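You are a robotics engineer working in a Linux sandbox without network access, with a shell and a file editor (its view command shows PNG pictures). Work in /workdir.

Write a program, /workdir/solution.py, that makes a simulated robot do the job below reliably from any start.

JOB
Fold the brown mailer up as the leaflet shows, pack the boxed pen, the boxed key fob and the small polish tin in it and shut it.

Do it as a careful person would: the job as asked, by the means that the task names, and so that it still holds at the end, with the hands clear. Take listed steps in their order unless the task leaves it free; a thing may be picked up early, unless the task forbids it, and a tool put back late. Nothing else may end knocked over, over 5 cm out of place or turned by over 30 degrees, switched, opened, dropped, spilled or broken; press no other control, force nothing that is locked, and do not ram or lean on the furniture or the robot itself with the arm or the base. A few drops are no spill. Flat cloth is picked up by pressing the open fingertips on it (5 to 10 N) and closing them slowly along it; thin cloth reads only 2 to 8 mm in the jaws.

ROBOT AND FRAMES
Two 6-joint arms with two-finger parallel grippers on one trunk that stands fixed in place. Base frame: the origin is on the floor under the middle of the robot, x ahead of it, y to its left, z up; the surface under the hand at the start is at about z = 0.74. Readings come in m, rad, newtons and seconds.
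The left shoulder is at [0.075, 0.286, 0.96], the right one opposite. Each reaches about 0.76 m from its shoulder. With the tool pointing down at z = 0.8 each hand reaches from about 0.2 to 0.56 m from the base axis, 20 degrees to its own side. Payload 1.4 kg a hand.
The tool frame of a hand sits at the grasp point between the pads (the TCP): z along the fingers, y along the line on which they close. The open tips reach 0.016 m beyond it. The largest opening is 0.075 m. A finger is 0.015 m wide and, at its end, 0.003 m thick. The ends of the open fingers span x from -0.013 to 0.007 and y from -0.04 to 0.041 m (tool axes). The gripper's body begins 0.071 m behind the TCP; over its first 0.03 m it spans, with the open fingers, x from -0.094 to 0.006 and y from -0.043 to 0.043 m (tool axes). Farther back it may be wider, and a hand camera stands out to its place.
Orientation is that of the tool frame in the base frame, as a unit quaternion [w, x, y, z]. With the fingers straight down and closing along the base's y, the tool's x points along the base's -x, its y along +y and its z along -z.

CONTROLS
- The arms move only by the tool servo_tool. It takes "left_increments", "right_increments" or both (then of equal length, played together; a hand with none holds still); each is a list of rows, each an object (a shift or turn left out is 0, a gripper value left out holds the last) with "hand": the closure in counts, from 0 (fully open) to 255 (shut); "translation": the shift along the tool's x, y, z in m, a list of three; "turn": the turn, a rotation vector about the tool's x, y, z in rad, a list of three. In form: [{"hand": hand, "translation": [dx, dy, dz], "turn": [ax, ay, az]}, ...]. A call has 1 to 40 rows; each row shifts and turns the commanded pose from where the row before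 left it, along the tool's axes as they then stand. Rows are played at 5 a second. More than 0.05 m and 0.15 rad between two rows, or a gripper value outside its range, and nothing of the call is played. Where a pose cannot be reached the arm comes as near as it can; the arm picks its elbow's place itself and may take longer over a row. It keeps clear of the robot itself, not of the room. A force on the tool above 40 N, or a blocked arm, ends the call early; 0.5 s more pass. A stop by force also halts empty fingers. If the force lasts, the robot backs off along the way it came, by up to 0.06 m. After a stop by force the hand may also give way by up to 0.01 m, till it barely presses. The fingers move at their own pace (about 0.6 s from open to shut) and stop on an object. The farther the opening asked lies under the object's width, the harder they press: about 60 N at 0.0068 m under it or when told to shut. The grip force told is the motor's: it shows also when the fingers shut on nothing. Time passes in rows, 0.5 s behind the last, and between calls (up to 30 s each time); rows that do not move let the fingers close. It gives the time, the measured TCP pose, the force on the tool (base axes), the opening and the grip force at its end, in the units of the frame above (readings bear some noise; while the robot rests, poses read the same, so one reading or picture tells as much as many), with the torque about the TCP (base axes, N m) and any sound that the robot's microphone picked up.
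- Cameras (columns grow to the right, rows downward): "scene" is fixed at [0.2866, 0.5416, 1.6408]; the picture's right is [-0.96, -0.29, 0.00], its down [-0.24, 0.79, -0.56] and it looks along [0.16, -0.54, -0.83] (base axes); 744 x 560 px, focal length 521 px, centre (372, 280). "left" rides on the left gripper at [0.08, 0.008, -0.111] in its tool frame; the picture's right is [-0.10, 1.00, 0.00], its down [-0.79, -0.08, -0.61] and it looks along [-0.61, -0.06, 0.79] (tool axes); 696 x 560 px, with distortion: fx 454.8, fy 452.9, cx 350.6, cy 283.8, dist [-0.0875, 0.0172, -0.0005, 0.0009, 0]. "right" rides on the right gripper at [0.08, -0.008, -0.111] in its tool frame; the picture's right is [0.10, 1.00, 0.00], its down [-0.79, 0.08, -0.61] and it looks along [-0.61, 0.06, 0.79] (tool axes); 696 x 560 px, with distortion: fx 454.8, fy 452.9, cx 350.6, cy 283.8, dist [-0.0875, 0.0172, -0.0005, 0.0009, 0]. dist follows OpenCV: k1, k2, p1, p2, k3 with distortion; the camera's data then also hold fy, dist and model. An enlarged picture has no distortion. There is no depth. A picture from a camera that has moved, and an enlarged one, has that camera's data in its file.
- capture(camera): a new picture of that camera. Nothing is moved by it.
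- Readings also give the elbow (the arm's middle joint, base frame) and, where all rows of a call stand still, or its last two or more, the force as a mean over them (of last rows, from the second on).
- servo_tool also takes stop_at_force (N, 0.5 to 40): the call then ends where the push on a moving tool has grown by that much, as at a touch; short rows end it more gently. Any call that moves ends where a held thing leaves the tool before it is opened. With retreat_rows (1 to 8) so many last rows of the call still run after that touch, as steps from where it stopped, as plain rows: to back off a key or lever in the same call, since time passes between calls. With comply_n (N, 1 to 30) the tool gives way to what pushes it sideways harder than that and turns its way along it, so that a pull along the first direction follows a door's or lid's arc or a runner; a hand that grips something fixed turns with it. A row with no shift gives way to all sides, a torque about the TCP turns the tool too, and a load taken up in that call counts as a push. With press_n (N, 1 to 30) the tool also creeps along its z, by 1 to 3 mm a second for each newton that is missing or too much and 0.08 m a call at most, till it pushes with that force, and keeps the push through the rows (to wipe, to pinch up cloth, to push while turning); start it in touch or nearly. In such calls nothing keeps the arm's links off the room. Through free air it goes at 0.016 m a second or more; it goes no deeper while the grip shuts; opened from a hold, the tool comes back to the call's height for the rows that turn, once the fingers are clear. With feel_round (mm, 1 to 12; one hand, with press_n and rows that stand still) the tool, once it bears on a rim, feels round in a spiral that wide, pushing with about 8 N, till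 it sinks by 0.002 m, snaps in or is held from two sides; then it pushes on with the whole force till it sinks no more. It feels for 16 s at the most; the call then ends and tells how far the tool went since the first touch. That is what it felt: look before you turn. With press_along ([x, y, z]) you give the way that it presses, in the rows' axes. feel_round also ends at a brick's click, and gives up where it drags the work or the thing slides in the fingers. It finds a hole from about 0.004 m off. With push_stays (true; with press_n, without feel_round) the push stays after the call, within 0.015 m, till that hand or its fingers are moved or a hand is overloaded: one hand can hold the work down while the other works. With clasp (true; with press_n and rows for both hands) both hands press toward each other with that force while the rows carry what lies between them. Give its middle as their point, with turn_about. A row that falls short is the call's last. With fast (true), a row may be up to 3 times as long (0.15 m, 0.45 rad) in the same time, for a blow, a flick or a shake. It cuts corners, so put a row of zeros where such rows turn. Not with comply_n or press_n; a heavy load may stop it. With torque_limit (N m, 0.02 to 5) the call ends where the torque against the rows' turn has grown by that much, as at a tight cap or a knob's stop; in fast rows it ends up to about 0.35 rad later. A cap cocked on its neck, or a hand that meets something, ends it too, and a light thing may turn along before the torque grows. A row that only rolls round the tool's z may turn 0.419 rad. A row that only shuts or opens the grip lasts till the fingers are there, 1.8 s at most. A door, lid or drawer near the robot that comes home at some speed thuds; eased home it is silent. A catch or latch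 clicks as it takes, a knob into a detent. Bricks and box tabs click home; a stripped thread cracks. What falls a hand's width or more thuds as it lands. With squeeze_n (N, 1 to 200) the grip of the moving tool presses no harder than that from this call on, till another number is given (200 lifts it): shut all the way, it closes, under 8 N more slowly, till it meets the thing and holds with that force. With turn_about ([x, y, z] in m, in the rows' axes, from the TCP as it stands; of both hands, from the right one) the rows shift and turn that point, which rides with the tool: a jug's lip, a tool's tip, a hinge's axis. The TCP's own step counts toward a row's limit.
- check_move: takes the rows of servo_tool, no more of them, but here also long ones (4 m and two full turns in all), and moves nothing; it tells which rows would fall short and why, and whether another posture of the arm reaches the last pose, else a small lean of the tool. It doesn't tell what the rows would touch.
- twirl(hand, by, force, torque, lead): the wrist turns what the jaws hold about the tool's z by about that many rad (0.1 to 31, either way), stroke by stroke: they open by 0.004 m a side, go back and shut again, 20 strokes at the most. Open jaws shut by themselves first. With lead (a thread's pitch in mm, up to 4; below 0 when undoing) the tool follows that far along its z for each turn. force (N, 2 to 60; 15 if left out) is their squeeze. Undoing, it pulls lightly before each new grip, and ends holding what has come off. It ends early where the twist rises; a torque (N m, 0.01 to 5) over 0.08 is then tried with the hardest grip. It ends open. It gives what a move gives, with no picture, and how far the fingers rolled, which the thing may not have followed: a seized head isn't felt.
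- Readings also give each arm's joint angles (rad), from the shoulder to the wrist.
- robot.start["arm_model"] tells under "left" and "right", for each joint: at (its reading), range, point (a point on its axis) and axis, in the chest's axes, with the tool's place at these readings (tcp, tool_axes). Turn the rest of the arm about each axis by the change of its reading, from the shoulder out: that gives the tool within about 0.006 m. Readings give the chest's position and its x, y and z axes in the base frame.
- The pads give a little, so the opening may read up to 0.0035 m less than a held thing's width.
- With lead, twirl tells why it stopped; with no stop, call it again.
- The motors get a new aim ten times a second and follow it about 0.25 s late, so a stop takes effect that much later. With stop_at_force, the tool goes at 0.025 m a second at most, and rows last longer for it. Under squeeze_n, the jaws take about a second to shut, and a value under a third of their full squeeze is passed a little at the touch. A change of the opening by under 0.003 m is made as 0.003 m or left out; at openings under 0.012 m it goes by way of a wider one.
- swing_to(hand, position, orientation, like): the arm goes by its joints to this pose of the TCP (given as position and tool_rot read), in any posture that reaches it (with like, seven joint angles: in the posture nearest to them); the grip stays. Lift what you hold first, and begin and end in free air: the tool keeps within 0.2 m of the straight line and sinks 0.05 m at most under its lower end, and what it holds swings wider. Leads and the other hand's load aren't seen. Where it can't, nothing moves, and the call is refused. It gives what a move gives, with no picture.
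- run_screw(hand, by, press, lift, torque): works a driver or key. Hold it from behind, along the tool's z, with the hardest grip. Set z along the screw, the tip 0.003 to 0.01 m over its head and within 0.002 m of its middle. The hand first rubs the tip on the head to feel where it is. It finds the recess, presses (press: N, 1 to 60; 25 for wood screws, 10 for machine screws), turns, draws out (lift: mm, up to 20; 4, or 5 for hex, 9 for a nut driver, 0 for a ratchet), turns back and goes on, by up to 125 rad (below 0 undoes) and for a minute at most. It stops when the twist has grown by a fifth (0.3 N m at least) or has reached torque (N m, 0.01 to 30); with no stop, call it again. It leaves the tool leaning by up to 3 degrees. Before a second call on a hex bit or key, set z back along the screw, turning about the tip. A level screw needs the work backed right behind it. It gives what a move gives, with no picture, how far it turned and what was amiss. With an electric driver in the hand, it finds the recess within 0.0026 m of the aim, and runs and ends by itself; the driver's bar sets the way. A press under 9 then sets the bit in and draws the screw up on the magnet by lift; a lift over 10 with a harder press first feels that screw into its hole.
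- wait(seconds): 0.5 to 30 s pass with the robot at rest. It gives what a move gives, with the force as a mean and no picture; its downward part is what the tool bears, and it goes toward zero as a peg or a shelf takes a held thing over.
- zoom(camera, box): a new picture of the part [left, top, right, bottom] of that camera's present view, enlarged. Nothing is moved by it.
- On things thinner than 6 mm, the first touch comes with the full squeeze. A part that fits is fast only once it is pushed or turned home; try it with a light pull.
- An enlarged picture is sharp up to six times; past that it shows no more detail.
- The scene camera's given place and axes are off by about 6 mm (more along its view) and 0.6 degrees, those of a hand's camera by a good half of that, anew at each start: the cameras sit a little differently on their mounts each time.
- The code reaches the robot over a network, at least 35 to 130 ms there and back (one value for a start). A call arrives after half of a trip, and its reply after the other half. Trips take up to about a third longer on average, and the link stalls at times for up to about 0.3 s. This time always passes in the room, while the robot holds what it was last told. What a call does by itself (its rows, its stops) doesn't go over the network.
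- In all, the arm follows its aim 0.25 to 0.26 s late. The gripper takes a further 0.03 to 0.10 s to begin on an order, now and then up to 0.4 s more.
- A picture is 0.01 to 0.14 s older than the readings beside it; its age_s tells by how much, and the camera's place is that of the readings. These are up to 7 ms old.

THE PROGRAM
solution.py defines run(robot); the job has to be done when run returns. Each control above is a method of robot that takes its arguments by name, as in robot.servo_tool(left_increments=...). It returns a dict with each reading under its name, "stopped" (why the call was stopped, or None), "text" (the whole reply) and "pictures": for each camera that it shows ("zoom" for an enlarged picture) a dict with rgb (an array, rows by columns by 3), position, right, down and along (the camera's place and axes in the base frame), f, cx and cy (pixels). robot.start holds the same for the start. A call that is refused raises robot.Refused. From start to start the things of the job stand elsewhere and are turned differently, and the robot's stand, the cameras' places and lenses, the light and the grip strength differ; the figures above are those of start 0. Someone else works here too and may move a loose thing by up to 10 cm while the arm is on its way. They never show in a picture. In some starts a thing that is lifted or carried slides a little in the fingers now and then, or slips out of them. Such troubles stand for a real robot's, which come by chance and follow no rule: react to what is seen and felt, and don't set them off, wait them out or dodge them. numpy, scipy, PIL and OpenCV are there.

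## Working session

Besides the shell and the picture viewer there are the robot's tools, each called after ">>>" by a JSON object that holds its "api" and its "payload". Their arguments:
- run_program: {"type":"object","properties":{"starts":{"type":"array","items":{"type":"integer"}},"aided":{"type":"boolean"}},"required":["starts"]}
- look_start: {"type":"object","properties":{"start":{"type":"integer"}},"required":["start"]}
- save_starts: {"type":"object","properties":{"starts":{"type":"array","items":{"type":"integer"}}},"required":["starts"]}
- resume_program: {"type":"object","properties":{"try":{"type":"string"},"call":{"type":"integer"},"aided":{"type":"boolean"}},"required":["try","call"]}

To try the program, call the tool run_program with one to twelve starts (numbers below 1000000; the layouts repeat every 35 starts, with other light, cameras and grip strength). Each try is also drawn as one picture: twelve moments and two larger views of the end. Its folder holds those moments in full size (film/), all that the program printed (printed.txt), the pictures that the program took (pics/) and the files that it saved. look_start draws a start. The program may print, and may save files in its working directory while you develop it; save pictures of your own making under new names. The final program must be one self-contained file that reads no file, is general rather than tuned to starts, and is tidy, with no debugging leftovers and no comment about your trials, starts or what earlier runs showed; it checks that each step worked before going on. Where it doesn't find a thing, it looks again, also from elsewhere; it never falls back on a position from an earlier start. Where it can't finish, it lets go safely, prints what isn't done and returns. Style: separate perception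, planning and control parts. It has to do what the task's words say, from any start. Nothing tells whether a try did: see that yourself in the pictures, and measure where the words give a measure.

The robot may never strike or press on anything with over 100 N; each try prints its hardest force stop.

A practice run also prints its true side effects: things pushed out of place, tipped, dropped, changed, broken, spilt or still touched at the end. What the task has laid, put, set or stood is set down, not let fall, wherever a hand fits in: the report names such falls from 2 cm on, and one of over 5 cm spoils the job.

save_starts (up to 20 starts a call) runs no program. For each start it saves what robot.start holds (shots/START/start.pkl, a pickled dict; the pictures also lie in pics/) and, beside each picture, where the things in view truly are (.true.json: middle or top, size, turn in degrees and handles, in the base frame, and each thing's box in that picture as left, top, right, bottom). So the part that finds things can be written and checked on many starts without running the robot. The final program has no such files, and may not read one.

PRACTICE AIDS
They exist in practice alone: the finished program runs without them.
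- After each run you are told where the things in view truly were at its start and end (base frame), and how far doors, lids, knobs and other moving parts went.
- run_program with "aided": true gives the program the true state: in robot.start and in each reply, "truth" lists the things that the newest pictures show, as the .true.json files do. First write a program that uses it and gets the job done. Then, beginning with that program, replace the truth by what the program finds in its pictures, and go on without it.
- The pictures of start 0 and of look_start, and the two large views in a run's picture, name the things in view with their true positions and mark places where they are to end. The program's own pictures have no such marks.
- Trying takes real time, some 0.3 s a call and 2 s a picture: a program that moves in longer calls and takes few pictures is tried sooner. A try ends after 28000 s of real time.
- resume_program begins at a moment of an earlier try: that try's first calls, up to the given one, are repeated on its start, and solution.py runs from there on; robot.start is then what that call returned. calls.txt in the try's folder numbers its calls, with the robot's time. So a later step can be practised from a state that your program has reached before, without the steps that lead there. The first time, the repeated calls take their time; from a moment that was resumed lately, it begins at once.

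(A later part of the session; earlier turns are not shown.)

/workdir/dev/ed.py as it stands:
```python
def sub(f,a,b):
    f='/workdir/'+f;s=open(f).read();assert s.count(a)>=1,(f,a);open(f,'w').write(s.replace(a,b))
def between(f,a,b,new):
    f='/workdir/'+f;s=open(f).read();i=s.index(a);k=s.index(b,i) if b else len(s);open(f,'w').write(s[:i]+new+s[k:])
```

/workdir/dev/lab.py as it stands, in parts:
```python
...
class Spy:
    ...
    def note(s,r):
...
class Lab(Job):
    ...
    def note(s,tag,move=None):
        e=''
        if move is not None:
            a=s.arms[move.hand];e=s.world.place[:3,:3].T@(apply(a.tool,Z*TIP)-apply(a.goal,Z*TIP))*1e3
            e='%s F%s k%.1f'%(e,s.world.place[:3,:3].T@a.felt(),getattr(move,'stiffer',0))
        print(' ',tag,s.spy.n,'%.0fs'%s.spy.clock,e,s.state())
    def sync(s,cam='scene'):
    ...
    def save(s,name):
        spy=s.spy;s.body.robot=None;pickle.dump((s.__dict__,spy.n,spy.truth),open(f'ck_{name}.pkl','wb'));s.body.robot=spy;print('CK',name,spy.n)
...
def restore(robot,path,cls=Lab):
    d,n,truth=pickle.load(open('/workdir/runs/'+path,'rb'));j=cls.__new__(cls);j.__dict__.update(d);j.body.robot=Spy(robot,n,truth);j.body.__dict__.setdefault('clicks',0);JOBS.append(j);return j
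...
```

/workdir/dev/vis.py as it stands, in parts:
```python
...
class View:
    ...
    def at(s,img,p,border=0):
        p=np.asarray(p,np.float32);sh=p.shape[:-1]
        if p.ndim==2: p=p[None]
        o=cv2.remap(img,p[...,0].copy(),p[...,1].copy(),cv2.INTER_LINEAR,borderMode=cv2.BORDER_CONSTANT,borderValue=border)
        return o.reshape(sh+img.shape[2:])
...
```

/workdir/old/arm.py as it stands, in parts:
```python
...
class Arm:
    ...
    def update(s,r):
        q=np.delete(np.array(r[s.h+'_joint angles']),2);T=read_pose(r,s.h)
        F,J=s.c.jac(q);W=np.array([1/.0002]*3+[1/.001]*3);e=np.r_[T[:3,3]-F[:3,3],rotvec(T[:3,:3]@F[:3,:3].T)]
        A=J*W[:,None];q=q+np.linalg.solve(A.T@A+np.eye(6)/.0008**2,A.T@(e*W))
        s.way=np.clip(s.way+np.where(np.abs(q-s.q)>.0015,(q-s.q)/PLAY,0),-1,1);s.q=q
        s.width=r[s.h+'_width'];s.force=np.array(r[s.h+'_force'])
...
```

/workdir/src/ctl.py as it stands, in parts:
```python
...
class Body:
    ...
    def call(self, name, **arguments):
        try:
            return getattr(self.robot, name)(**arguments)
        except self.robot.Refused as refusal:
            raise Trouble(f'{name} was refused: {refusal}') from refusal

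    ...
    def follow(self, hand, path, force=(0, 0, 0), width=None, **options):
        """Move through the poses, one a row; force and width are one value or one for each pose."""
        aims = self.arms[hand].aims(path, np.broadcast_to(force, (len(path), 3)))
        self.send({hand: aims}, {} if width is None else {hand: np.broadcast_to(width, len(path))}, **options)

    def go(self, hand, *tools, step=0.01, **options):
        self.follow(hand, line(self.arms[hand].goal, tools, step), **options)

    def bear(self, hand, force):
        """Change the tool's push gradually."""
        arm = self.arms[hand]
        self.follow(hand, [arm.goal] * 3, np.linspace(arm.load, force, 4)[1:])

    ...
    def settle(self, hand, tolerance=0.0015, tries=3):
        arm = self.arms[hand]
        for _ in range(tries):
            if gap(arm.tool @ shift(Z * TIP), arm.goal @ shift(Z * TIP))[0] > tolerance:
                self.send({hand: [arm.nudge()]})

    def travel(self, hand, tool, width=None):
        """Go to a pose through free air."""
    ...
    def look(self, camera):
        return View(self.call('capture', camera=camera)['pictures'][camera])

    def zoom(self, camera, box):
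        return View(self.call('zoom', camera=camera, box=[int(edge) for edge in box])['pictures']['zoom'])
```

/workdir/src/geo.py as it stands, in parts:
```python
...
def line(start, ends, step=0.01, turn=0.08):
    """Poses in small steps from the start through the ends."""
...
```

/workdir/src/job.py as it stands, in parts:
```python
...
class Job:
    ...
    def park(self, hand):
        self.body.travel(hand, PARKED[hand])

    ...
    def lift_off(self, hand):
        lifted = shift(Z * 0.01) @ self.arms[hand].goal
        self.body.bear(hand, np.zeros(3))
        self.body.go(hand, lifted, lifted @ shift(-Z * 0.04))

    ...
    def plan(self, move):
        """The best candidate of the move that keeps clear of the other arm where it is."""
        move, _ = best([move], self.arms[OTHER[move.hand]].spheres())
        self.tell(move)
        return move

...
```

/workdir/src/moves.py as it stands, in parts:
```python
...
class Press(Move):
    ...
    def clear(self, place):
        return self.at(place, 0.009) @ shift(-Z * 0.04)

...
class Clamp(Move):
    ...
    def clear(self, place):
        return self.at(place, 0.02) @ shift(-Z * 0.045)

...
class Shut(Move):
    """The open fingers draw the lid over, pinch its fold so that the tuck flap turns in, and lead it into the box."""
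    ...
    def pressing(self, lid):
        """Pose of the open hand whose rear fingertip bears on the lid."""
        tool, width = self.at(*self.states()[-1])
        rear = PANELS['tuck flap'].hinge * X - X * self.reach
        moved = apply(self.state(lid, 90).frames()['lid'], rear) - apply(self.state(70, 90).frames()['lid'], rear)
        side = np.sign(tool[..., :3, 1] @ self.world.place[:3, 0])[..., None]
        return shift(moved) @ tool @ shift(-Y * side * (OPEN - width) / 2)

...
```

```bash
cd /workdir && cat dev/lab.py dev/vis.py src/see.py dev/dry.py last.sh
```

```text
import sys,pickle,traceback,functools,time
sys.path.insert(0,'/workdir/src');sys.path.insert(0,'/workdir/dev')
from job import *
np.set_printoptions(precision=1,suppress=True,linewidth=220)
SHORT={n:''.join(w[0] for w in n.split()).upper()+('g' if 'wing' in n else '') for n in PANELS}
JOBS=[];MID={n:np.r_[(p.outline.max(0)+p.outline.min(0))/2,CARD/2] for n,p in PANELS.items()}
class Spy:
    "counts calls and keeps the truth"
    def __init__(s,robot,n=0,truth=None):
        s.robot=robot;s.n=n;s.truth=truth or {};s.start=robot.start;s.Refused=robot.Refused;s.note(robot.start)
    def note(s,r):
        s.clock=r.get('clock',s.__dict__.get('clock',0));s.fresh=set()
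        for t in r.get('truth') or []: k=t['name'].replace('brown mailer ','');s.truth[k]=t;s.fresh.add(k)
        hid=[n for n in PANELS if n not in s.fresh and n!='floor' and s.fresh&set(carried(n))]
        if hid and 'brown mailer' in s.fresh:
            m=s.truth['brown mailer'];P=pose(rot(Z,(m['yaw']+90)*DEG),np.array(m['centre'])-[0,0,CARD/2]);F={n:s.truth.get(n,{}).get('now',0) for n in PANELS}
            def f(x):
                fr=panel_frames({**F,**dict(zip(hid,x))})
                return np.r_[np.ravel([apply(P@fr[n],MID[n])-s.truth[n]['centre'] for n in s.fresh&PANELS.keys()])*1e3,(x-[F[n] for n in hid])*.01]
            for n,a in zip(hid,least_squares(f,[F[n]+1. for n in hid]).x): s.truth.setdefault(n,{})['now']=a
    def __getattr__(s,name):
        def f(**kw):
            s.n+=1;r=getattr(s.robot,name)(**kw);s.note(r);s.last=r
            for ln in str(r.get('text','')).split('\n'):
                if any(k in ln.lower() for k in ('sound','click','heard','microphone','thud')): print('   SOUND',s.n,ln[:200],'|',r.get('heard'))
            for k,v in r.items():
                if v and ('out of reach' in k or k=='stopped'): print('   !!',s.n,k,str(v)[:300])
            return r
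        return f
class Lab(Job):
    @property
    def spy(s): return s.body.robot
    def tplace(s):
        t=s.spy.truth['brown mailer'];return on_table(*t['centre'][:2],(t['yaw']+90)*DEG)
    def state(s):
        t=s.spy.truth;m=t['brown mailer']
        return '(%.3f %.3f %.3f y%d t%d) '%(*m['centre'],m['yaw']+90,m['tilt'])+' '.join('%s%s%.0f'%(SHORT[n],'=' if n in s.spy.fresh else '~',t[n]['now']) for n in PANELS if n in t and abs(t[n]['now'])>1.5)
    def note(s,tag,move=None):
        e=''
        if move is not None:
            a=s.arms[move.hand];e=s.world.place[:3,:3].T@(apply(a.tool,Z*TIP)-apply(a.goal,Z*TIP))*1e3
            e='%s F%s k%.1f'%(e,s.world.place[:3,:3].T@a.felt(),getattr(move,'stiffer',0))
        print(' ',tag,s.spy.n,'%.0fs'%s.spy.clock,e,s.state())
    def sync(s,cam='scene'):
        if cam: s.body.look(cam)
        if cam!='scene': s.body.look('scene')
        t=s.spy.truth
        for n in PANELS:
            if n in t: s.world.folds[n]=t[n]['now']
        P=s.tplace();D=inv(s.world.place)@P@s.fix
        if np.abs(D[:2,3]).max()>.0015 or abs(heading(D))>1.1*DEG: s.world.place=P@s.fix
        if 'order board' in t:
            b=t['order board'];s.world.things['board']=Slab.block(on_table(*b['centre'][:2],b['yaw']*DEG),.13,.25,.036)
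    def begin(s):
        JOBS.append(s)
        v=View(s.spy.start['pictures']['scene']);s.world.place=M=find_blank(v)[0]
        s.world.things['leaflet']=backdrop(s.world)
        for h in HANDS: s.park(h)
        s.world.place=s.tplace();s.fix=np.eye(4)
        Pc=apply(inv(v.T)@M,[.09,0,0]);c=v.px(Pc);r=v.f[0]*.28/Pc[2]
        v=s.body.zoom('scene',np.clip([c[0]-r*1.33,c[1]-r,c[0]+r*1.33,c[1]+r],0,[v.w,v.h,v.w,v.h]))
        s.sync()
        for h in HANDS: s.calibrate(h)
        s.sync();print(s.spy.truth.keys()-PANELS.keys())
    def save(s,name):
        spy=s.spy;s.body.robot=None;pickle.dump((s.__dict__,spy.n,spy.truth),open(f'ck_{name}.pkl','wb'));s.body.robot=spy;print('CK',name,spy.n)
    def tell(s,m,merit=None):
        if m is None: print('NO MOVE');raise Trouble('no move')
        R=s.world.place[:3,:3].T@m.turn
        print(type(m).__name__,m.hand,getattr(m,'name',''),'%.0f'%getattr(m,'end',0),'z',R[:,2]*10,'x',R[:,0]*10,'spot',m.spot*1e3,'f%.2f'%np.linalg.norm(getattr(m,'follow',0)),'' if merit is None else '%.2f'%merit)
def restore(robot,path,cls=Lab):
    d,n,truth=pickle.load(open('/workdir/runs/'+path,'rb'));j=cls.__new__(cls);j.__dict__.update(d);j.body.robot=Spy(robot,n,truth);j.body.__dict__.setdefault('clicks',0);JOBS.append(j);return j
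def quiet(f):
    @functools.wraps(f)
    def g(robot):
        out=sys.stdout;sys.stdout=open('log.txt','w',buffering=1);t=time.time()
        try: f(robot)
        except Exception as e:
            for j in JOBS[-1:]: j.save('fail')
            print(''.join(traceback.format_exception(e)[-4:])[-900:]);out.write('EXC '+repr(e)[:200]+'\n')
        finally: print('real %.0f'%(time.time()-t));sys.stdout=out
    return g
def load(path):
    d,n,truth=pickle.load(open('/workdir/runs/'+path,'rb'));j=Lab.__new__(Lab);j.__dict__.update(d);j.truth=truth;return j
def why(move,n=3,others=None):
    "the limiting item of the best candidates"
    h=move.hand;st=move.stations();ch=st[0].world.chains[h];sol=[ch.solve(s.tools) for s in st];mg=np.min([m for q,m in sol],0)
    me=rate(h,st,others);print('cands',len(mg),'reachable',(mg>.05).sum(),'ok',(me>GOOD_ENOUGH).sum())
    for k in np.argsort(-np.where(mg>.05,2+me,mg))[:n]:
        items=[]
        for i,s in enumerate(st):
            sp=s.spheres(h,k);touch,reach=s.contact+((),.02)[len(s.contact):]
            D={name:sl.distance(sp)-RADII for name,sl in s.world.slabs().items()};D['table']=sp[:,2]-TABLE-RADII;D['stand']=STAND.distance(sp)-RADII+(DEPTHS<-.5)
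            for name,d in D.items():
                if name in touch: d=np.where(DEPTHS>TIP-reach,d+1,d)
                items.append((d.min(),i,name,DEPTHS[d.argmin()]))
        R=st[-1].world.place[:3,:3].T@st[0].tools[k][:3,:3];w=min(items)
        print('  merit %.2f margin %.2f z'%(me[k],mg[k]),R[:,2]*10,'x',R[:,0]*10,'%.4f st%d %s depth %.3f'%w)
import numpy as np,cv2
from kin import *
from model import *
FLAT_P,FLAT_N=flat_edges()
class View:
    def __init__(s,pic):
        s.T=pose(np.linalg.svd(np.c_[pic['right'],pic['down'],pic['along']])[0]@np.linalg.svd(np.c_[pic['right'],pic['down'],pic['along']])[2],pic['position'])
        s.f=np.array([pic['f'],pic.get('fy',pic['f'])]);s.c=np.array([pic['cx'],pic['cy']])-.5
        rgb=np.ascontiguousarray(pic['rgb'])
        s.valid=np.ones(rgb.shape[:2],np.uint8)
        if pic.get('dist') is not None and np.any(pic['dist']):
            K=np.array([[s.f[0],0,s.c[0]],[0,s.f[1],s.c[1]],[0,0,1]])
            rgb=cv2.undistort(rgb,K,np.asarray(pic['dist'],float))
        s.rgb=rgb;s.h,s.w=rgb.shape[:2]
        x=cv2.GaussianBlur(rgb.astype(np.float32),(0,0),.8);s.x=x
        s.F=x[...,0]-x[...,2]
        g=cv2.GaussianBlur(x,(0,0),1.2)
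        dark=((g.max(2)<110)&(g[...,0]-g[...,2]<.16*g.max(2)+4)).astype(np.uint8)
        s.dark=cv2.morphologyEx(dark,cv2.MORPH_OPEN,np.ones((9,9),np.uint8))
        s.hidden=cv2.dilate(s.dark,np.ones((11,11),np.uint8))
        s.hidden[:3]=s.hidden[-3:]=1;s.hidden[:,:3]=s.hidden[:,-3:]=1
    def px(s,Pc): return Pc[...,:2]/np.maximum(Pc[...,2:],1e-3)*s.f+s.c
    def at(s,img,p,border=0):
        p=np.asarray(p,np.float32);sh=p.shape[:-1]
        if p.ndim==2: p=p[None]
        o=cv2.remap(img,p[...,0].copy(),p[...,1].copy(),cv2.INTER_LINEAR,borderMode=cv2.BORDER_CONSTANT,borderValue=border)
        return o.reshape(sh+img.shape[2:])
def small(x): return pose(rot(x[3:6]),x[:3])
def fit_flat(v,C,coarse=True,ranges=(14,9,6,4,3,3),sig=(.012,.08)):
    """C: camera pose in the blank's frame; returns the refined pose, information, rms, count"""
    C0=C.copy()
    if coarse:
        Fb=cv2.GaussianBlur(np.where(v.dark>0,0,v.F).astype(np.float32),(0,0),4);ok=1-cv2.dilate(v.dark,np.ones((21,21),np.uint8))
        gx=np.clip(cv2.Sobel(Fb,cv2.CV_32F,1,0)/8,-5,5)*ok;gy=np.clip(cv2.Sobel(Fb,cv2.CV_32F,0,1)/8,-5,5)*ok
        best=(-1e9,C)
        sh=np.arange(-72,73,4);S=np.stack(np.meshgrid(sh,sh),-1).reshape(-1,1,2)
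        for roll in np.radians([-6,-4,-2,0,2,4,6]):
            Cr=C0@pose(rz(roll));Pc=app(inv(Cr),FLAT_P);p=v.px(Pc);n=v.px(app(inv(Cr),FLAT_P+FLAT_N*1e-3))-p
            k=(Pc[:,2]>.03)&(p[:,0]>-40)&(p[:,0]<v.w+40)&(p[:,1]>-40)&(p[:,1]<v.h+40)
            p=p[k];n=n[k]/np.linalg.norm(n[k],axis=1)[:,None]
            sc=-(v.at(gx,p+S)*n[:,0]+v.at(gy,p+S)*n[:,1]).sum(1);i=sc.argmax()
            if sc[i]>best[0]: best=(sc[i],Cr@pose(rot([S[i,0,1]/v.f[1],-S[i,0,0]/v.f[0],0])))
        C=best[1]
    W0=np.diag([1/sig[0]**2]*3+[1/sig[1]**2]*3)
    tang=np.c_[-FLAT_N[:,1],FLAT_N[:,0],FLAT_N[:,2]]
    for rg in ranges:
        Pc=app(inv(C),FLAT_P);p=v.px(Pc);t=v.px(app(inv(C),FLAT_P+tang*1e-3))-p
        n=np.c_[t[:,1],-t[:,0]];n/=np.linalg.norm(n,axis=1)[:,None]+1e-9
        n*=np.sign(((v.px(app(inv(C),FLAT_P+FLAT_N*1e-3))-p)*n).sum(1))[:,None]
        k=(Pc[:,2]>.03)&(v.at(v.hidden,p,1)==0)
        if k.sum()<12: return C,np.zeros((6,6)),9,0,0
        Pc=Pc[k];p=p[k];n=n[k]
        d=np.arange(-rg-1,rg+1.01,.5);q=p[:,None]+d[None,:,None]*n[:,None]
        f=v.at(v.F,q);g=(f[:,:-4]-f[:,4:])*(v.at(v.hidden,q,1)[:,2:-2]==0);d=d[2:-2]
        i=np.clip((g*np.exp(-.5*(d/(rg*1.2))**2)).argmax(1),1,len(d)-2);r=np.arange(len(i))
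        a,b,c=g[r,i-1],g[r,i],g[r,i+1];off=d[i]+.5*np.clip(.5*(a-c)/np.minimum(a-2*b+c,-1e-6),-1,1)
        good=b>8
        z=Pc[:,2];J3=np.c_[n[:,0]*v.f[0]/z,n[:,1]*v.f[1]/z,-(n[:,0]*v.f[0]*Pc[:,0]+n[:,1]*v.f[1]*Pc[:,1])/z**2]
        J=np.c_[-J3,np.cross(J3,Pc)]
        D=inv(C0)@C;x0=np.r_[D[:3,3],rotvec(D[:3,:3])];x=np.zeros(6)
        for it in range(6):
            e=off-J@x;w=good/(1+(e/max(rg/4,.7))**2)**2/max(rg/3,1)**2/2
            Hh=J.T@(J*w[:,None]);x=np.linalg.solve(Hh+W0,J.T@(w*off)-W0@x0)
        C=C@small(x)
    e=off-J@x;inl=good&(np.abs(e)<1.5)
    return C,Hh,float(np.sqrt(np.mean(e[inl]**2))) if inl.any() else 9,int(inl.sum()),inl.mean()
def draw_flat(v,C):
    im=v.rgb.copy();Pc=app(inv(C),FLAT_P)
    for p in v.px(Pc[Pc[:,2]>.02]): cv2.circle(im,tuple(int(round(a*8)) for a in np.clip(p,-9e3,9e3)),10,(0,255,255),-1,cv2.LINE_AA,3)
    return im
def mount(h):
    g=1 if h=='left' else -1
    z=unit([-.6092,-.0595*g,.7908]);x=unit([-.0975*g,.9952,0])
    return pose(frame(z,x=x),[.0805,.0078*g,-.111])
APEX=np.array([.0068,.0388,.0145])
def find_tips(views,h):
    """pixel places of the two open fingertips"""
    v=views[0];g=np.mean([w.x.max(2) for w in views],0);out=[]
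    for s in(-1,1):
        p=v.px(app(inv(mount(h)),APEX*[1,s,1])).round().astype(int)
        roi=g[p[1]-40:p[1]+110,p[0]-70:p[0]+70]
        body=np.median(roi[120:145,70+s*30-5:70+s*30+5]);bg=np.median(roi[:12])
        if bg<body*1.4: return None
        m=(roi<(body+bg)/2).astype(np.uint8);m=cv2.morphologyEx(m,cv2.MORPH_OPEN,np.ones((3,3),np.uint8))
        n,lab=cv2.connectedComponents(m);k=lab[135,70+s*30]
        if k==0: return None
        m=lab==k;top=np.nonzero(m.any(1))[0][0]
        if top<3: return None
        x0=int(np.nonzero(m[top:top+3])[1].mean())
        if not 12<x0<128: return None
        sub=roi[top-3:top+6,x0-11:x0+12];bg=np.median(roi[max(top-7,0):top-2,x0-11:x0+12]);body=roi[top+5:top+9,x0-3:x0+4].min()
        a=np.clip((bg-sub)/(bg-body)*1.3-.15,0,1);wd=a.sum(1)
        cum=np.r_[0,np.cumsum(wd)];y=np.interp(12,cum,np.arange(len(cum)))-.5-2.3
        if not 25<cum[-1]<90: return None
        r=int(round(y+2));x=(a[max(r-1,0):r+2].sum(0)*np.arange(23)).sum()/a[max(r-1,0):r+2].sum()
        out.append([p[0]-70+x0-11+x,p[1]-40+top-3+y])
    return np.array(out)
def fit_mount(v,tips,h):
    X=mount(h);P=APEX*[[1,-1,1],[1,1,1]];sg=np.r_[[.003]*3,[.005]*3];x=np.zeros(6)
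    f=lambda x:(v.px(app(inv(X@small(x*sg)),P))-tips).ravel()/.5
    for _ in range(3):
        e=f(x);J=np.array([(f(x+1e-3*d)-e)/1e-3 for d in np.eye(6)]).T
        x=x-np.linalg.solve(J.T@J+np.eye(6),J.T@e+x)
    return X@small(x*sg)
def plane_pose(x,y,yaw): return pose(rz(yaw),[x,y,TABLE])
def find_blank(v,C=None):
    """search the table top for the flat blank; returns its pose"""
    C=v.T if C is None else C
    s=.005;X,Y=np.meshgrid(np.arange(-.15,1.05,s),np.arange(-.55,.95,s),indexing='ij')
    p=v.px(app(inv(C),np.stack([X,Y,0*X+TABLE+TH],-1)))
    x=v.at(cv2.GaussianBlur(v.x,(0,0),1.),p);c=(x[...,0]-x[...,2])/(x.sum(2)+30)
    ok=(x.sum(2)>120)
    n=150;best=(-1e9,)
    gx=np.clip(cv2.Sobel(c,cv2.CV_32F,0,1),-.2,.2);gy=np.clip(cv2.Sobel(c,cv2.CV_32F,1,0),-.2,.2)
    ok=cv2.erode(ok.astype(np.uint8),np.ones((3,3)));gx=cv2.GaussianBlur(gx*ok,(0,0),1);gy=cv2.GaussianBlur(gy*ok,(0,0),1)
    for a in np.radians(np.arange(-90,91,2.)):
        R=rz(a);P=np.round(FLAT_P@R.T/s).astype(int)+n//2;N=FLAT_N@R.T
        tx=np.zeros((n,n),np.float32);ty=tx.copy();np.add.at(tx,(P[:,0],P[:,1]),-N[:,0]);np.add.at(ty,(P[:,0],P[:,1]),-N[:,1])
        sc=cv2.matchTemplate(gx,tx,cv2.TM_CCORR)+cv2.matchTemplate(gy,ty,cv2.TM_CCORR);i,j=np.unravel_index(sc.argmax(),sc.shape)
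        if sc[i,j]>best[0]: best=(sc[i,j],plane_pose(X[i+n//2,0],Y[0,j+n//2],a))
    return best[1],best[0]
from box import *
import sys; sys.path.insert(0,'/workdir/dev')
from vis import View, mount as camera_mount
"runs solution.run against an ideal robot, to catch errors before a real try"
import sys,os,numpy as np,pickle;sys.path.insert(0,'/workdir');sys.path.insert(0,'/workdir/dev')
os.makedirs('/tmp/dry',exist_ok=True);os.chdir('/tmp/dry')
import lab;from lab import *
class R:
    start={};Refused=KeyError
def send(s,aims,widths=(),**o):
    s.robot.n+=1;s.robot.clock+=.5+.2*len(next(iter(aims.values())))
    for h in aims:
        a=s.arms[h]
        if h in dict(widths): a.opening=a.width=dict(widths)[h][-1]
        m=min(a.chain.solve(a.goal)[1],1)
        if m<0: print('UNREACH',h,m)
def send2(s,*a,**k):
    send(s,*a,**k);s.clicks+=1
Body.send=send2;Arm.tool=property(lambda s:s.goal);Body.look=lambda s,c:None;Body.drive=lambda s,*a,**k:{}
Lab.sync=lambda s,*a,**k:None;Lab.note=lambda s,*a,**k:None
import solution;solution.run(R());print(open('log.txt').read()[-int(sys.argv[1]) if len(sys.argv)>1 else -2500:])
#!/bin/bash
d=$(ls -d /workdir/runs/* | tail -1); echo $d; cat $d/log.txt
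```

```bash
cd /workdir && ls runs/079_start17 runs/079_start17/pics | head -40; cat runs/079_start17/*.txt | tail -30 | cut -c1-300; ls runs/079_start17/film | head
```

```text
runs/079_start17:
calls.txt
ck_clamped.pkl
ck_flap.pkl
ck_flaps.pkl
ck_wing1.pkl
film
film.png
log.txt
pics
printed.txt
solution.py

runs/079_start17/pics:
604_scene.json
604_scene.png
627_left.json
627_left.png
628_scene.json
628_scene.png
640_left.json
640_left.png
641_scene.json
641_scene.png
646_scene.json
646_scene.png
670_right.json
670_right.png
671_scene.json
671_scene.png
677_scene.json
677_scene.png
  squeezing 560 956s [-0.3 10.  -0. ] F[ 2.5 -5.6 -1.7] k1.5 (0.452 0.142 0.742 y5 t0) FW=89 BW~89 L=6 LFE~90 LBE~90 LLWg=172 LOW~90 LWT=81 LIW~98 RFE=90 RBE=90 ROW=90 RWT=90 RIW=91
  squeezed 0.0111 561 958s [-1.   9.5  0.1] F[ 2.2 -5.3 -1.6] k1.5 (0.452 0.142 0.742 y6 t0) FW=89 BW~89 L=6 LFE~90 LBE~90 LLWg=172 LOW~90 LWT=81 LIW~98 RFE=90 RBE=90 ROW=90 RWT=90 RIW=91
  off 564 964s [-1.3  5.4  0.4] F[ 0.4 -3.  -0.8] k1.5 (0.452 0.142 0.741 y6 t0) FW=89 BW=89 L~4 LFE~90 LBE~90 LLWg=96 LOW=90 LWT=81 LIW~98 RFE=90 RBE=90 ROW=90 RWT=90 RIW=91
  wing 566 964s  (0.452 0.142 0.741 y6 t0) FW=89 BW=89 L=6 LFE~90 LBE~90 LLWg=96 LOW=90 LWT=81 LIW=98 RFE=90 RBE=90 ROW=90 RWT=90 RIW=91
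CK wing1 566
Flap left tuck flap 112 z [ 0.7 -7.1 -7. ] x [ 0.7  7.1 -7. ] spot [280.    0.    1.5] f0.00 
  grasp 0.0025 570 978s [-0.6  5.1 -2.1] F[-0.3 -1.2 -1.7] k1.0 (0.452 0.142 0.742 y6 t0) FW=89 BW=89 L=7 LFE~90 LBE~90 LLWg=96 LOW~90 LWT=81 LIW=98 RFE=90 RBE=90 ROW=90 RWT=90 RIW=91
  stage 571 980s [-7.5  6.1 -2.4] F[ 6.  -2.9 -3.5] k1.0 (0.452 0.142 0.742 y6 t0) FW=89 BW=87 L=4 TF=15 LFE~90 LBE~90 LLWg=96 LOW~90 LWT=81 LIW=98 RFE=90 RBE=90 ROW=90 RWT=90 RIW=91
  stage 572 982s [-5.4  5.9  0.1] F[ 8.  -4.  -4.9] k1.0 (0.452 0.142 0.742 y6 t0) FW=89 BW=86 L=-6 TF=45 LFE~90 LBE~90 LLWg=96 LOW~90 LWT=81 LIW=98 RFE=90 RBE=90 ROW=90 RWT=90 RIW=91
  stage 573 984s [-3.   5.2  3. ] F[12.7 -6.4 -6.7] k1.0 (0.452 0.142 0.742 y5 t0) FW=89 BW=84 L=-17 TF=75 LFE~90 LBE~90 LLWg=96 LOW~90 LWT=81 LIW=98 RFE=90 RBE=90 ROW=90 RWT=90 RIW=91
  stage 574 986s [-1.3  4.9  5.7] F[14.6 -7.1 -5.3] k1.0 (0.453 0.142 0.742 y5 t0) FW=89 BW=84 L=-29 TF=106 LFE~90 LBE~90 LLWg=96 LOW~90 LWT=81 LIW=98 RFE=90 RBE=90 ROW=90 RWT=90 RIW=91
  off 577 992s [1.2 4.4 1.6] F[ 1.9 -2.  -2.3] k1.0 (0.453 0.142 0.741 y5 t0) FW=89 BW=89 L=-12 TF=53 LFE~90 LBE~90 LLWg=96 LOW~90 LWT=81 LIW=98 RFE=90 RBE=90 ROW=90 RWT=90 RIW=91
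  flap 579 992s  (0.453 0.142 0.741 y5 t0) FW=89 BW=89 L=-12 TF=53 LFE~90 LBE~90 LLWg=96 LOW~90 LWT=81 LIW~98 RFE=90 RBE=90 ROW=90 RWT=90 RIW=91
CK flap 579
Wing right right lid wing 128 z [ 1.4  9.9 -0.3] x [-2.1 -0.  -9.8] spot [ 192. -139.    0.] f0.00 0.34
Clamp left  0 z [ 8.7 -0.  -5. ] x [-5.  -0.  -8.7] spot [  0. 100.  56.] f0.00 
  clamped 590 1014s [4.3 1.2 5.1] F[-7.   1.   0.3] k0.0 (0.453 0.145 0.741 y6 t0) FW=89 BW=89 L=-11 TF=53 LFE~90 LBE~90 LLWg=96 LOW=90 LWT=81 LIW=99 RFE=90 RBE~90 ROW~90 RWT=89 RIW=91
  in 596 1024s [-0.7 -0.9 -6. ] F[-0.9 -0.7 -0.7] k1.0 (0.453 0.145 0.742 y6 t0) FW=89 BW=90 L=-10 TF~53 LFE~90 LBE~90 LLWg=96 LOW=90 LWT=81 LIW=99 RFE~90 RBE=90 RLWg=2 ROW=90 RWT=89 RIW~91
  stage 597 1026s [-3.1  0.2 -8.3] F[-1.7  1.2  1.8] k1.0 (0.452 0.144 0.742 y5 t0) FW=89 BW=91 L~-6 TF~53 LFE~90 LBE~90 LLWg=96 LOW=90 LWT=81 LIW=99 RFE~90 RBE=90 RLWg=32 ROW=90 RWT=88 RIW=91
  stage 598 1028s [-5.7  2.5 -8.1] F[-0.4  1.3  0.8] k0.9 (0.452 0.144 0.742 y5 t0) FW=90 BW=91 L~-12 TF~53 LFE~90 LBE~90 LLWg=96 LOW=90 LWT=82 LIW=99 RFE~90 RBE=90 RLWg=72 ROW=90 RWT=88 RIW=91
  stage 599 1030s [-4.6 -0.3 -3.8] F[ 0.7  1.8 -0.5] k0.7 (0.453 0.145 0.743 y6 t1) FW=90 BW~89 L=-13 TF~53 LFE~90 LBE~90 LLWg=96 LOW=90 LWT=82 LIW=98 RFE~90 RBE=90 RLWg=97 ROW=90 RWT=88 RIW=91
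  stage 600 1031s [-3.9  1.2 -2.1] F[1.3 1.2 0.1] k0.8 (0.455 0.145 0.744 y6 t1) FW=90 BW~88 L=-15 TF~53 LFE~90 LBE~90 LLWg=96 LOW=90 LWT=82 LIW=98 RFE~90 RBE=90 RLWg=122 ROW=90 RWT=88 RIW=91
  settled 602 1033s [-1.6  1.1 -1.2] F[ 1.1 -0.   2.2] k1.0 (0.455 0.145 0.744 y7 t1) FW=90 BW~87 L=-15 TF~53 LFE~90 LBE~90 LLWg=96 LOW=90 LWT=82 LIW=98 RFE~90 RBE=90 RLWg=123 ROW=90 RWT=88 RIW=91
  squeezing 603 1035s [ 5.4 -9.6 -4.1] F[ 0.   2.7 -2.1] k1.0 (0.456 0.146 0.743 y7 t1) FW=90 BW~89 L=-11 TF=53 LFE~90 LBE~90 LLWg=96 LOW=90 LWT=82 LIW=99 RFE~90 RBE=90 RLWg=172 ROW~91 RWT=88 RIW=91
  squeezed 0.0104 604 1037s [ 5.9 -9.3 -3.8] F[ 1.8  3.8 -1. ] k1.0 (0.456 0.147 0.743 y7 t1) FW=90 BW~89 L=-12 TF=53 LFE~90 LBE~90 LLWg=96 LOW=90 LWT=82 LIW=98 RFE~90 RBE=90 RLWg=172 ROW~90 RWT=88 RIW=91
  off 607 1044s [-0.9  1.9 -3.8] F[-1.1 -1.4 -0.3] k1.0 (0.455 0.147 0.741 y7 t0) FW=90 BW=90 L~-16 TF~53 LFE~90 LBE~90 LLWg=96 LOW=90 LWT=82 LIW=99 RFE~90 RBE=90 RLWg=98 ROW=90 RWT=88 RIW=91
  wing 609 1044s  (0.455 0.147 0.741 y7 t0) FW=90 BW=90 L=-11 TF~53 LFE~90 LBE~90 LLWg=96 LOW=90 LWT=82 LIW~99 RFE=90 RBE=90 RLWg=98 ROW=90 RWT=88 RIW=91
  end 615 1059s  (0.456 0.147 0.741 y7 t0) FW~90 BW~96 L~-28 TF~53 LFE~90 LBE~90 LLWg=96 LOW=90 LWT=82 LIW=98 RFE~90 RBE~90 RLWg~98 ROW~90 RWT~88 RIW~91
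CK flaps 615
real 186
00_878s.png
01_925s.png
02_925s.png
03_925s.png
04_964s.png
05_992s.png
06_992s.png
07_1002s.png
08_1044s.png
09_1059s.png
```

View /workdir/runs/079_start17/pics/677_scene.png

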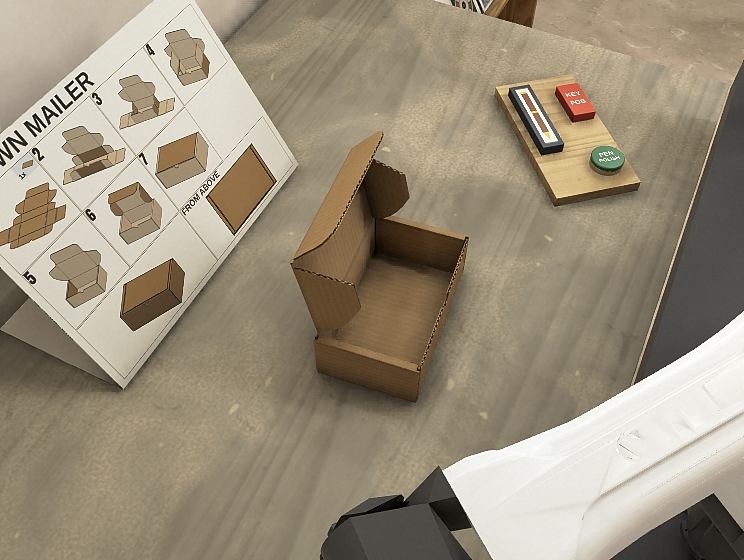

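View /workdir/runs/079_start17/film.png

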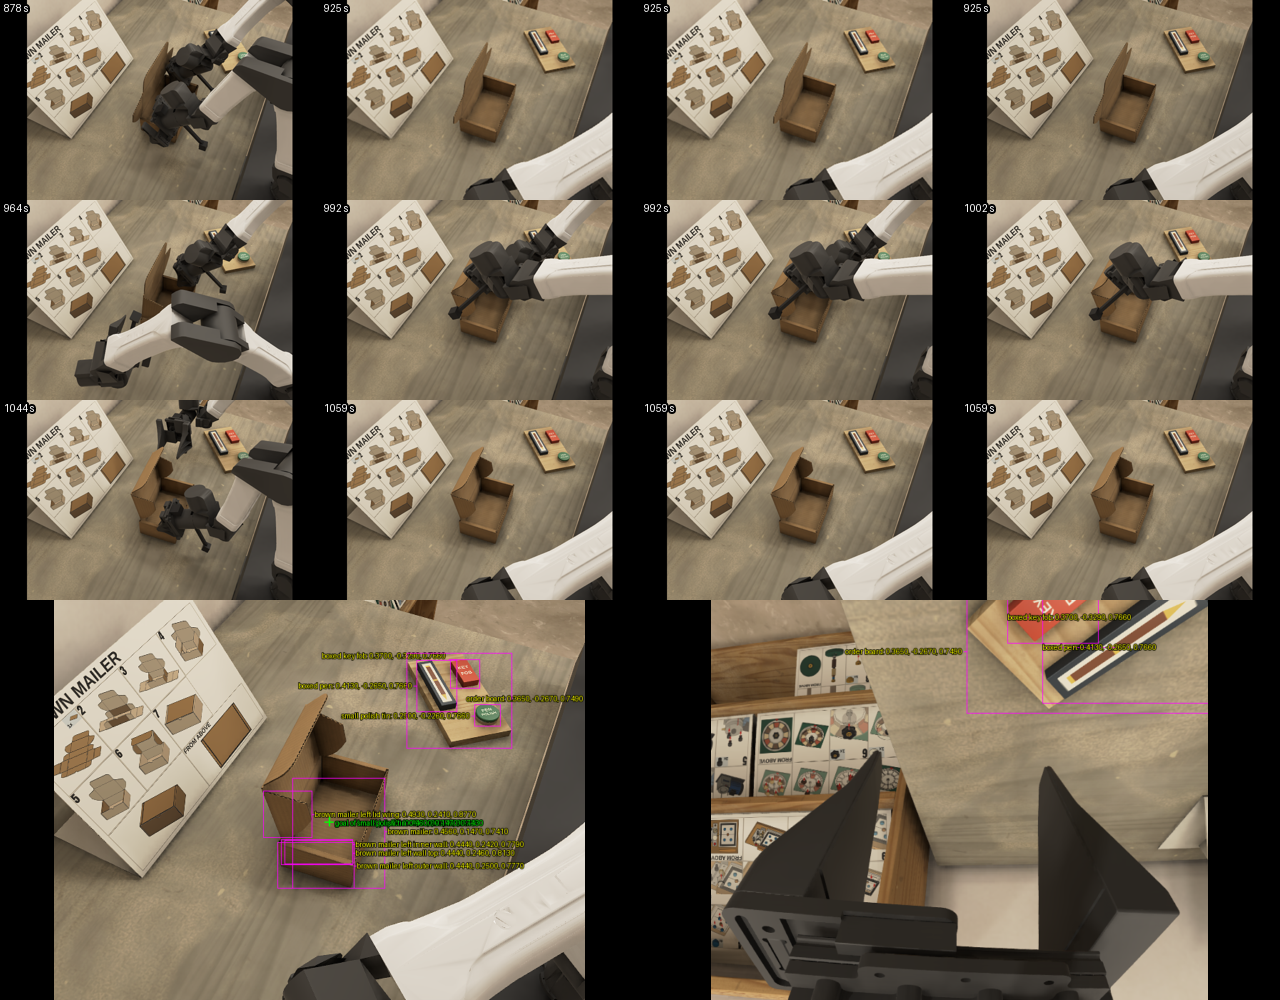

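```bash
cd /workdir && cat >> src/job.py <<'EOF'

    def shut(self, move):
        body, hand, states = self.body, move.hand, move.states()
        body.travel(hand, move.clear(), OPEN)
        body.settle(hand, 0.003, 1)
        body.go(hand, move.at(*states[0])[0])
        self.note('in', move)
        for first, last in zip(states, states[1:]):
            tools, widths = zip(*(move.at(*state) for state in np.linspace(first, last, 9)[1:]))
            body.follow(hand, list(tools), -2.5 * Z, widths)
            body.settle(hand, 0.003, 1)
            self.sync(hand, False)
            self.note('stage %.4f' % self.arms[hand].width, move)
        body.follow(hand, line(self.arms[hand].goal, [move.pressing(72)], 0.004), -2.5 * Z, OPEN)
        self.note('opened', move)
        for angle in (80, 90):
            body.go(hand, move.pressing(angle), step=0.004, force=-4 * Z)
            self.note('down', move)
        for force in (8, 14):
            body.bear(hand, -force * Z)
            self.note('press', move)
        self.lift_off(hand)
        self.world.folds.update({'lid': 90, 'tuck flap': 90})
        self.note('off', move)
EOF
python3 - <<'EOF'
import sys;sys.path.insert(0,'dev')
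from ed import sub
sub('dev/lab.py',"""    def sync(s,cam='scene'):
        if cam: s.body.look(cam)
        if cam!='scene': s.body.look('scene')
""","""    def sync(s,cam='scene',take=True):
        if cam: s.body.look(cam)
        if cam!='scene': s.body.look('scene')
        if not take: return
""")
sub('dev/lab.py',"""        R=s.world.place[:3,:3].T@m.turn
""","""        if not hasattr(m,'turn'): print(type(m).__name__,m.hand,{k:getattr(m,k) for k in m.varied if np.size(getattr(m,k))<4},merit);return
        R=s.world.place[:3,:3].T@m.turn
""")
EOF
cat > solution.py <<'EOF'
import sys; sys.path.insert(0,'/workdir/dev')
from lab import *
@quiet
def run(robot):
    j=restore(robot,'079_start17/ck_flaps.pkl');w=j.world;b=j.body;j.holder=None
    w.folds.update({'front wall':89,'back wall':89,'lid':-11})
    m=j.plan(Shut('left',w.but()));j.shut(m);j.save('shut')
    j.park('left');j.sync();j.note('end')
    b.call('wait',seconds=10);j.sync();j.note('end')
    b.zoom('scene',[240,150,560,420])
EOF
python3 dev/dry.py
```

```text
EXC AttributeError("'R' object has no attribute 'wait'")
Shut left {'lean': np.int64(-15), 'facing': np.int64(1), 'first': np.int64(20), 'spot': array([0., 0., 0.]), 'liking': np.float64(-0.14500000000000002)} None
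CK shut 628
CK fail 630
  File "/workdir/solution.py", line 9, in run
    b.call('wait',seconds=10);j.sync();j.note('end')
    ~~~~~~^^^^^^^^^^^^^^^^^^^
  File "/workdir/src/ctl.py", line 111, in call
    return getattr(self.robot, name)(**arguments)
           ~~~~~~~~~~~~~~~~~~~~~~~~~^^^^^^^^^^^^^
  File "/workdir/dev/lab.py", line 23, in f
    s.n+=1;r=getattr(s.robot,name)(**kw);s.note(r);s.last=r
             ~~~~~~~^^^^^^^^^^^^^^
AttributeError: 'R' object has no attribute 'wait'

real 0
```

>>> {"api": "resume_program", "payload": {"try": "runs/079_start17", "call": 615, "aided": true}}

```text
start 17: the program ran to its end; ended at 1106 s after 31 calls; force stops 0; side effects: none; picture: runs/080_start17/film.png
truly, at the start (base frame, m): brown mailer middle [0.341, 0.09, 0.741], turned -69.0 degrees; boxed pen middle [0.413, -0.265, 0.766], turned -139.0 degrees; brown mailer inside top [0.345, 0.092, 0.743], turned -69.0 degrees; boxed key fob middle [0.37, -0.329, 0.766], turned -139.0 degrees; small polish tin middle [0.29, -0.226, 0.766], turned -139.0 degrees; brown mailer front wall middle [0.251, 0.055, 0.741], turned to 0.0 degrees (shut 90.0, open 0.0); order board middle [0.365, -0.267, 0.749], turned -139.0 degrees; brown mailer right front ear middle [0.299, -0.064, 0.741], turned to -0.0 degrees (shut 90.0, open 0.0); brown mailer right outer wall middle [0.392, -0.039, 0.741], turned to 0.0 degrees (shut 90.0, open 0.0); brown mailer left front ear middle [0.206, 0.174, 0.741], turned to -0.0 degrees (shut 90.0, open 0.0); brown mailer right inner wall middle [0.42, -0.111, 0.741], turned to 0.0 degrees (shut 90.0, open 0.0); brown mailer right wall top middle [0.406, -0.076, 0.741], turned to 0.0 degrees (shut 90.0,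 open 0.0); brown mailer back wall middle [0.432, 0.125, 0.741], turned to -0.0 degrees (shut 90.0, open 0.0); brown mailer left outer wall middle [0.291, 0.219, 0.741], turned to 0.0 degrees (shut 90.0, open 0.0); brown mailer right back ear middle [0.477, 0.006, 0.741], turned to 0.0 degrees (shut 90.0, open 0.0); brown mailer left wall top middle [0.276, 0.256, 0.741], turned to 0.0 degrees (shut 90.0, open 0.0)
truly, at the end (base frame, m): brown mailer middle [0.443, 0.53, 0.741], turned -54.0 degrees; boxed pen middle [0.413, -0.265, 0.766], turned -139.0 degrees; boxed key fob middle [0.37, -0.329, 0.766], turned -139.0 degrees; small polish tin middle [0.29, -0.226, 0.766], turned -139.0 degrees; brown mailer tuck flap middle [0.399, 0.499, 0.9], turned to 42.5 degrees (shut 90.0, open 0.0); brown mailer lid middle [0.459, 0.542, 0.856], turned to 43.9 degrees (shut 90.0, open 0.0); brown mailer front wall middle [0.393, 0.495, 0.777], turned to 90.7 degrees (shut 90.0, open 0.0); order board middle [0.365, -0.267, 0.749], turned -139.0 degrees; brown mailer back wall middle [0.493, 0.566, 0.777], turned to 90.3 degrees (shut 90.0, open 0.0); brown mailer right wall top middle [0.501, 0.449, 0.813], turned to 88.4 degrees (shut 90.0, open 0.0); brown mailer right outer wall middle [0.503, 0.446, 0.777], turned to 89.6 degrees (shut 90.0, open 0.0)
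truly, parts that move: brown mailer front wall turns from 90 (shut) to 0 (open) degrees: 0 at the start, 0 to 91.1 on the way, 90.7 at the end; brown mailer right front ear turns from 90 (shut) to 0 (open) degrees: -0 at the start, -0 to -0 on the way, -0 at the end; brown mailer right outer wall turns from 90 (shut) to 0 (open) degrees: 0 at the start, 0 to 90.3 on the way, 89.6 at the end; brown mailer left front ear turns from 90 (shut) to 0 (open) degrees: -0 at the start, -0 to -0 on the way, -0 at the end; brown mailer right inner wall turns from 90 (shut) to 0 (open) degrees: 0 at the start, 0 to 90.9 on the way, 90.9 at the end; brown mailer right wall top turns from 90 (shut) to 0 (open) degrees: 0 at the start, 0 to 89.7 on the way, 88.4 at the end; brown mailer back wall turns from 90 (shut) to 0 (open) degrees: -0 at the start, -0 to 91.1 on the way, 90.3 at the end; brown mailer left outer wall turns from 90 (shut) to 0 (open) degrees: 0 at the start, 0 to 90.3 on the way, 89.7 at the end
```

```bash
cd /workdir && ./last.sh | sed -E 's/ (L|R)(FE|BE|OW|WT|IW)[=~][0-9]+//g' | cut -c1-170
```

```text
/workdir/runs/080_start17
Shut left {'lean': np.int64(-15), 'facing': np.int64(1), 'first': np.int64(20), 'spot': array([0., 0., 0.]), 'liking': np.float64(-0.14500000000000002)} None
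  in 618 1067s [-0.8  7.3 -0.1] F[-0.6 -0.7  0.8] k0.0 (0.456 0.147 0.742 y7 t0) FW~90 BW=90 L=-10 TF=56 LLWg=96 RLWg=98
  stage 0.0747 622 1070s [-3.2  4.2 -2. ] F[-0.1 -0.8 -3.9] k0.0 (0.454 0.144 0.741 y7 t0) FW=90 BW=91 L=19 TF=70 LLWg=96 RLWg~98
  stage 0.0572 626 1073s [-3.3  4.5 -2.1] F[-0.2 -0.7  0.9] k0.0 (0.454 0.143 0.741 y7 t0) FW=90 BW=91 L=46 TF=70 LLWg=96 RLWg~98
  stage 0.0389 630 1076s [-3.3  5.9 -4.3] F[ 2.2 -1.  -4.5] k0.0 (0.481 0.144 0.741 y6 t0) FW=90 BW=91 L=61 TF=69 LLWg=96 RLWg~98
  stage 0.0387 634 1080s [-6.   7.3 -6. ] F[ 1.6 -0.6 -3.2] k0.0 (0.482 0.144 0.741 y6 t0) FW=90 BW=91 L=77 TF=57 LLWg=96 RLWg~98
  opened 635 1081s [-3.2  8.7 -3.6] F[ 1.1 -0.8 -4.8] k0.0 (0.480 0.145 0.742 y7 t0) FW=90 BW=91 L=76 TF=54 LLWg=96 RLWg~98
  down 636 1083s [-3.4  8.5 -2.3] F[-0.6 -0.4 -3.7] k0.0 (0.478 0.146 0.741 y7 t0) FW=90 BW=91 L=82 TF=48 LLWg=96 RLWg~98
  down 637 1084s [-1.1  7.2  3.2] F[ 2.8 -1.4 -8.3] k0.0 (0.480 0.146 0.741 y8 t0) FW=90 BW=91 L=86 TF=43 LLWg=96 RLWg~98
  press 638 1085s [-0.5  5.7  3.1] F[  2.8  -1.1 -13. ] k0.0 (0.480 0.146 0.741 y8 t0) FW=90 BW=91 L=87 TF=44 LLWg=96 RLWg~98
  press 639 1086s [-0.4  5.5  2. ] F[  1.1   0.6 -16.3] k0.0 (0.480 0.146 0.741 y8 t0) FW=91 BW=91 L=87 TF=43 LLWg=96 RLWg~98
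  off 641 1089s [3.6 3.1 2.6] F[-1.5 -0.2 -0.4] k0.0 (0.459 0.151 0.741 y15 t0) FW=91 BW=91 L=65 TF=46 LLWg=96 RLWg~98
CK shut 641
  end 643 1095s  (0.443 0.530 0.741 y36 t0) FW=91 BW=90 L=44 TF=42 LLWg~96 RLWg~98
  end 645 1106s  (0.443 0.530 0.741 y36 t0) FW=91 BW=90 L=44 TF=42 LLWg~96 RLWg~98
real 62
```

```bash
cd /workdir && ls runs/080_start17/pics/*.png; cat dev/mont.py
```

```text
runs/080_start17/pics/681_scene.png
runs/080_start17/pics/687_left.png
runs/080_start17/pics/688_scene.png
runs/080_start17/pics/691_left.png
runs/080_start17/pics/692_scene.png
runs/080_start17/pics/695_left.png
runs/080_start17/pics/696_scene.png
runs/080_start17/pics/699_left.png
runs/080_start17/pics/700_scene.png
runs/080_start17/pics/709_scene.png
runs/080_start17/pics/711_scene.png
runs/080_start17/pics/712_zoom.png
import sys,glob
from PIL import Image,ImageDraw
# usage: mont.py out cols width files...
out,cols,w=sys.argv[1],int(sys.argv[2]),int(sys.argv[3]); fs=sys.argv[4:]
ims=[Image.open(f).convert('RGB') for f in fs]; h=int(w*ims[0].size[1]/ims[0].size[0])
W=Image.new('RGB',(cols*w,((len(ims)+cols-1)//cols)*h))
for k,i in enumerate(ims):
    i=i.resize((w,h),Image.LANCZOS); ImageDraw.Draw(i).text((3,3),fs[k].split('/')[-1][:-4],fill=(255,255,0)); W.paste(i,((k%cols)*w,(k//cols)*h))
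W.save(out)
```

```bash
cd /workdir/runs/080_start17/pics && python3 ../../../dev/mont.py /tmp/m.png 3 520 687_left.png 691_left.png 695_left.png 699_left.png 696_scene.png 709_scene.png
```

```text
(no output)
```

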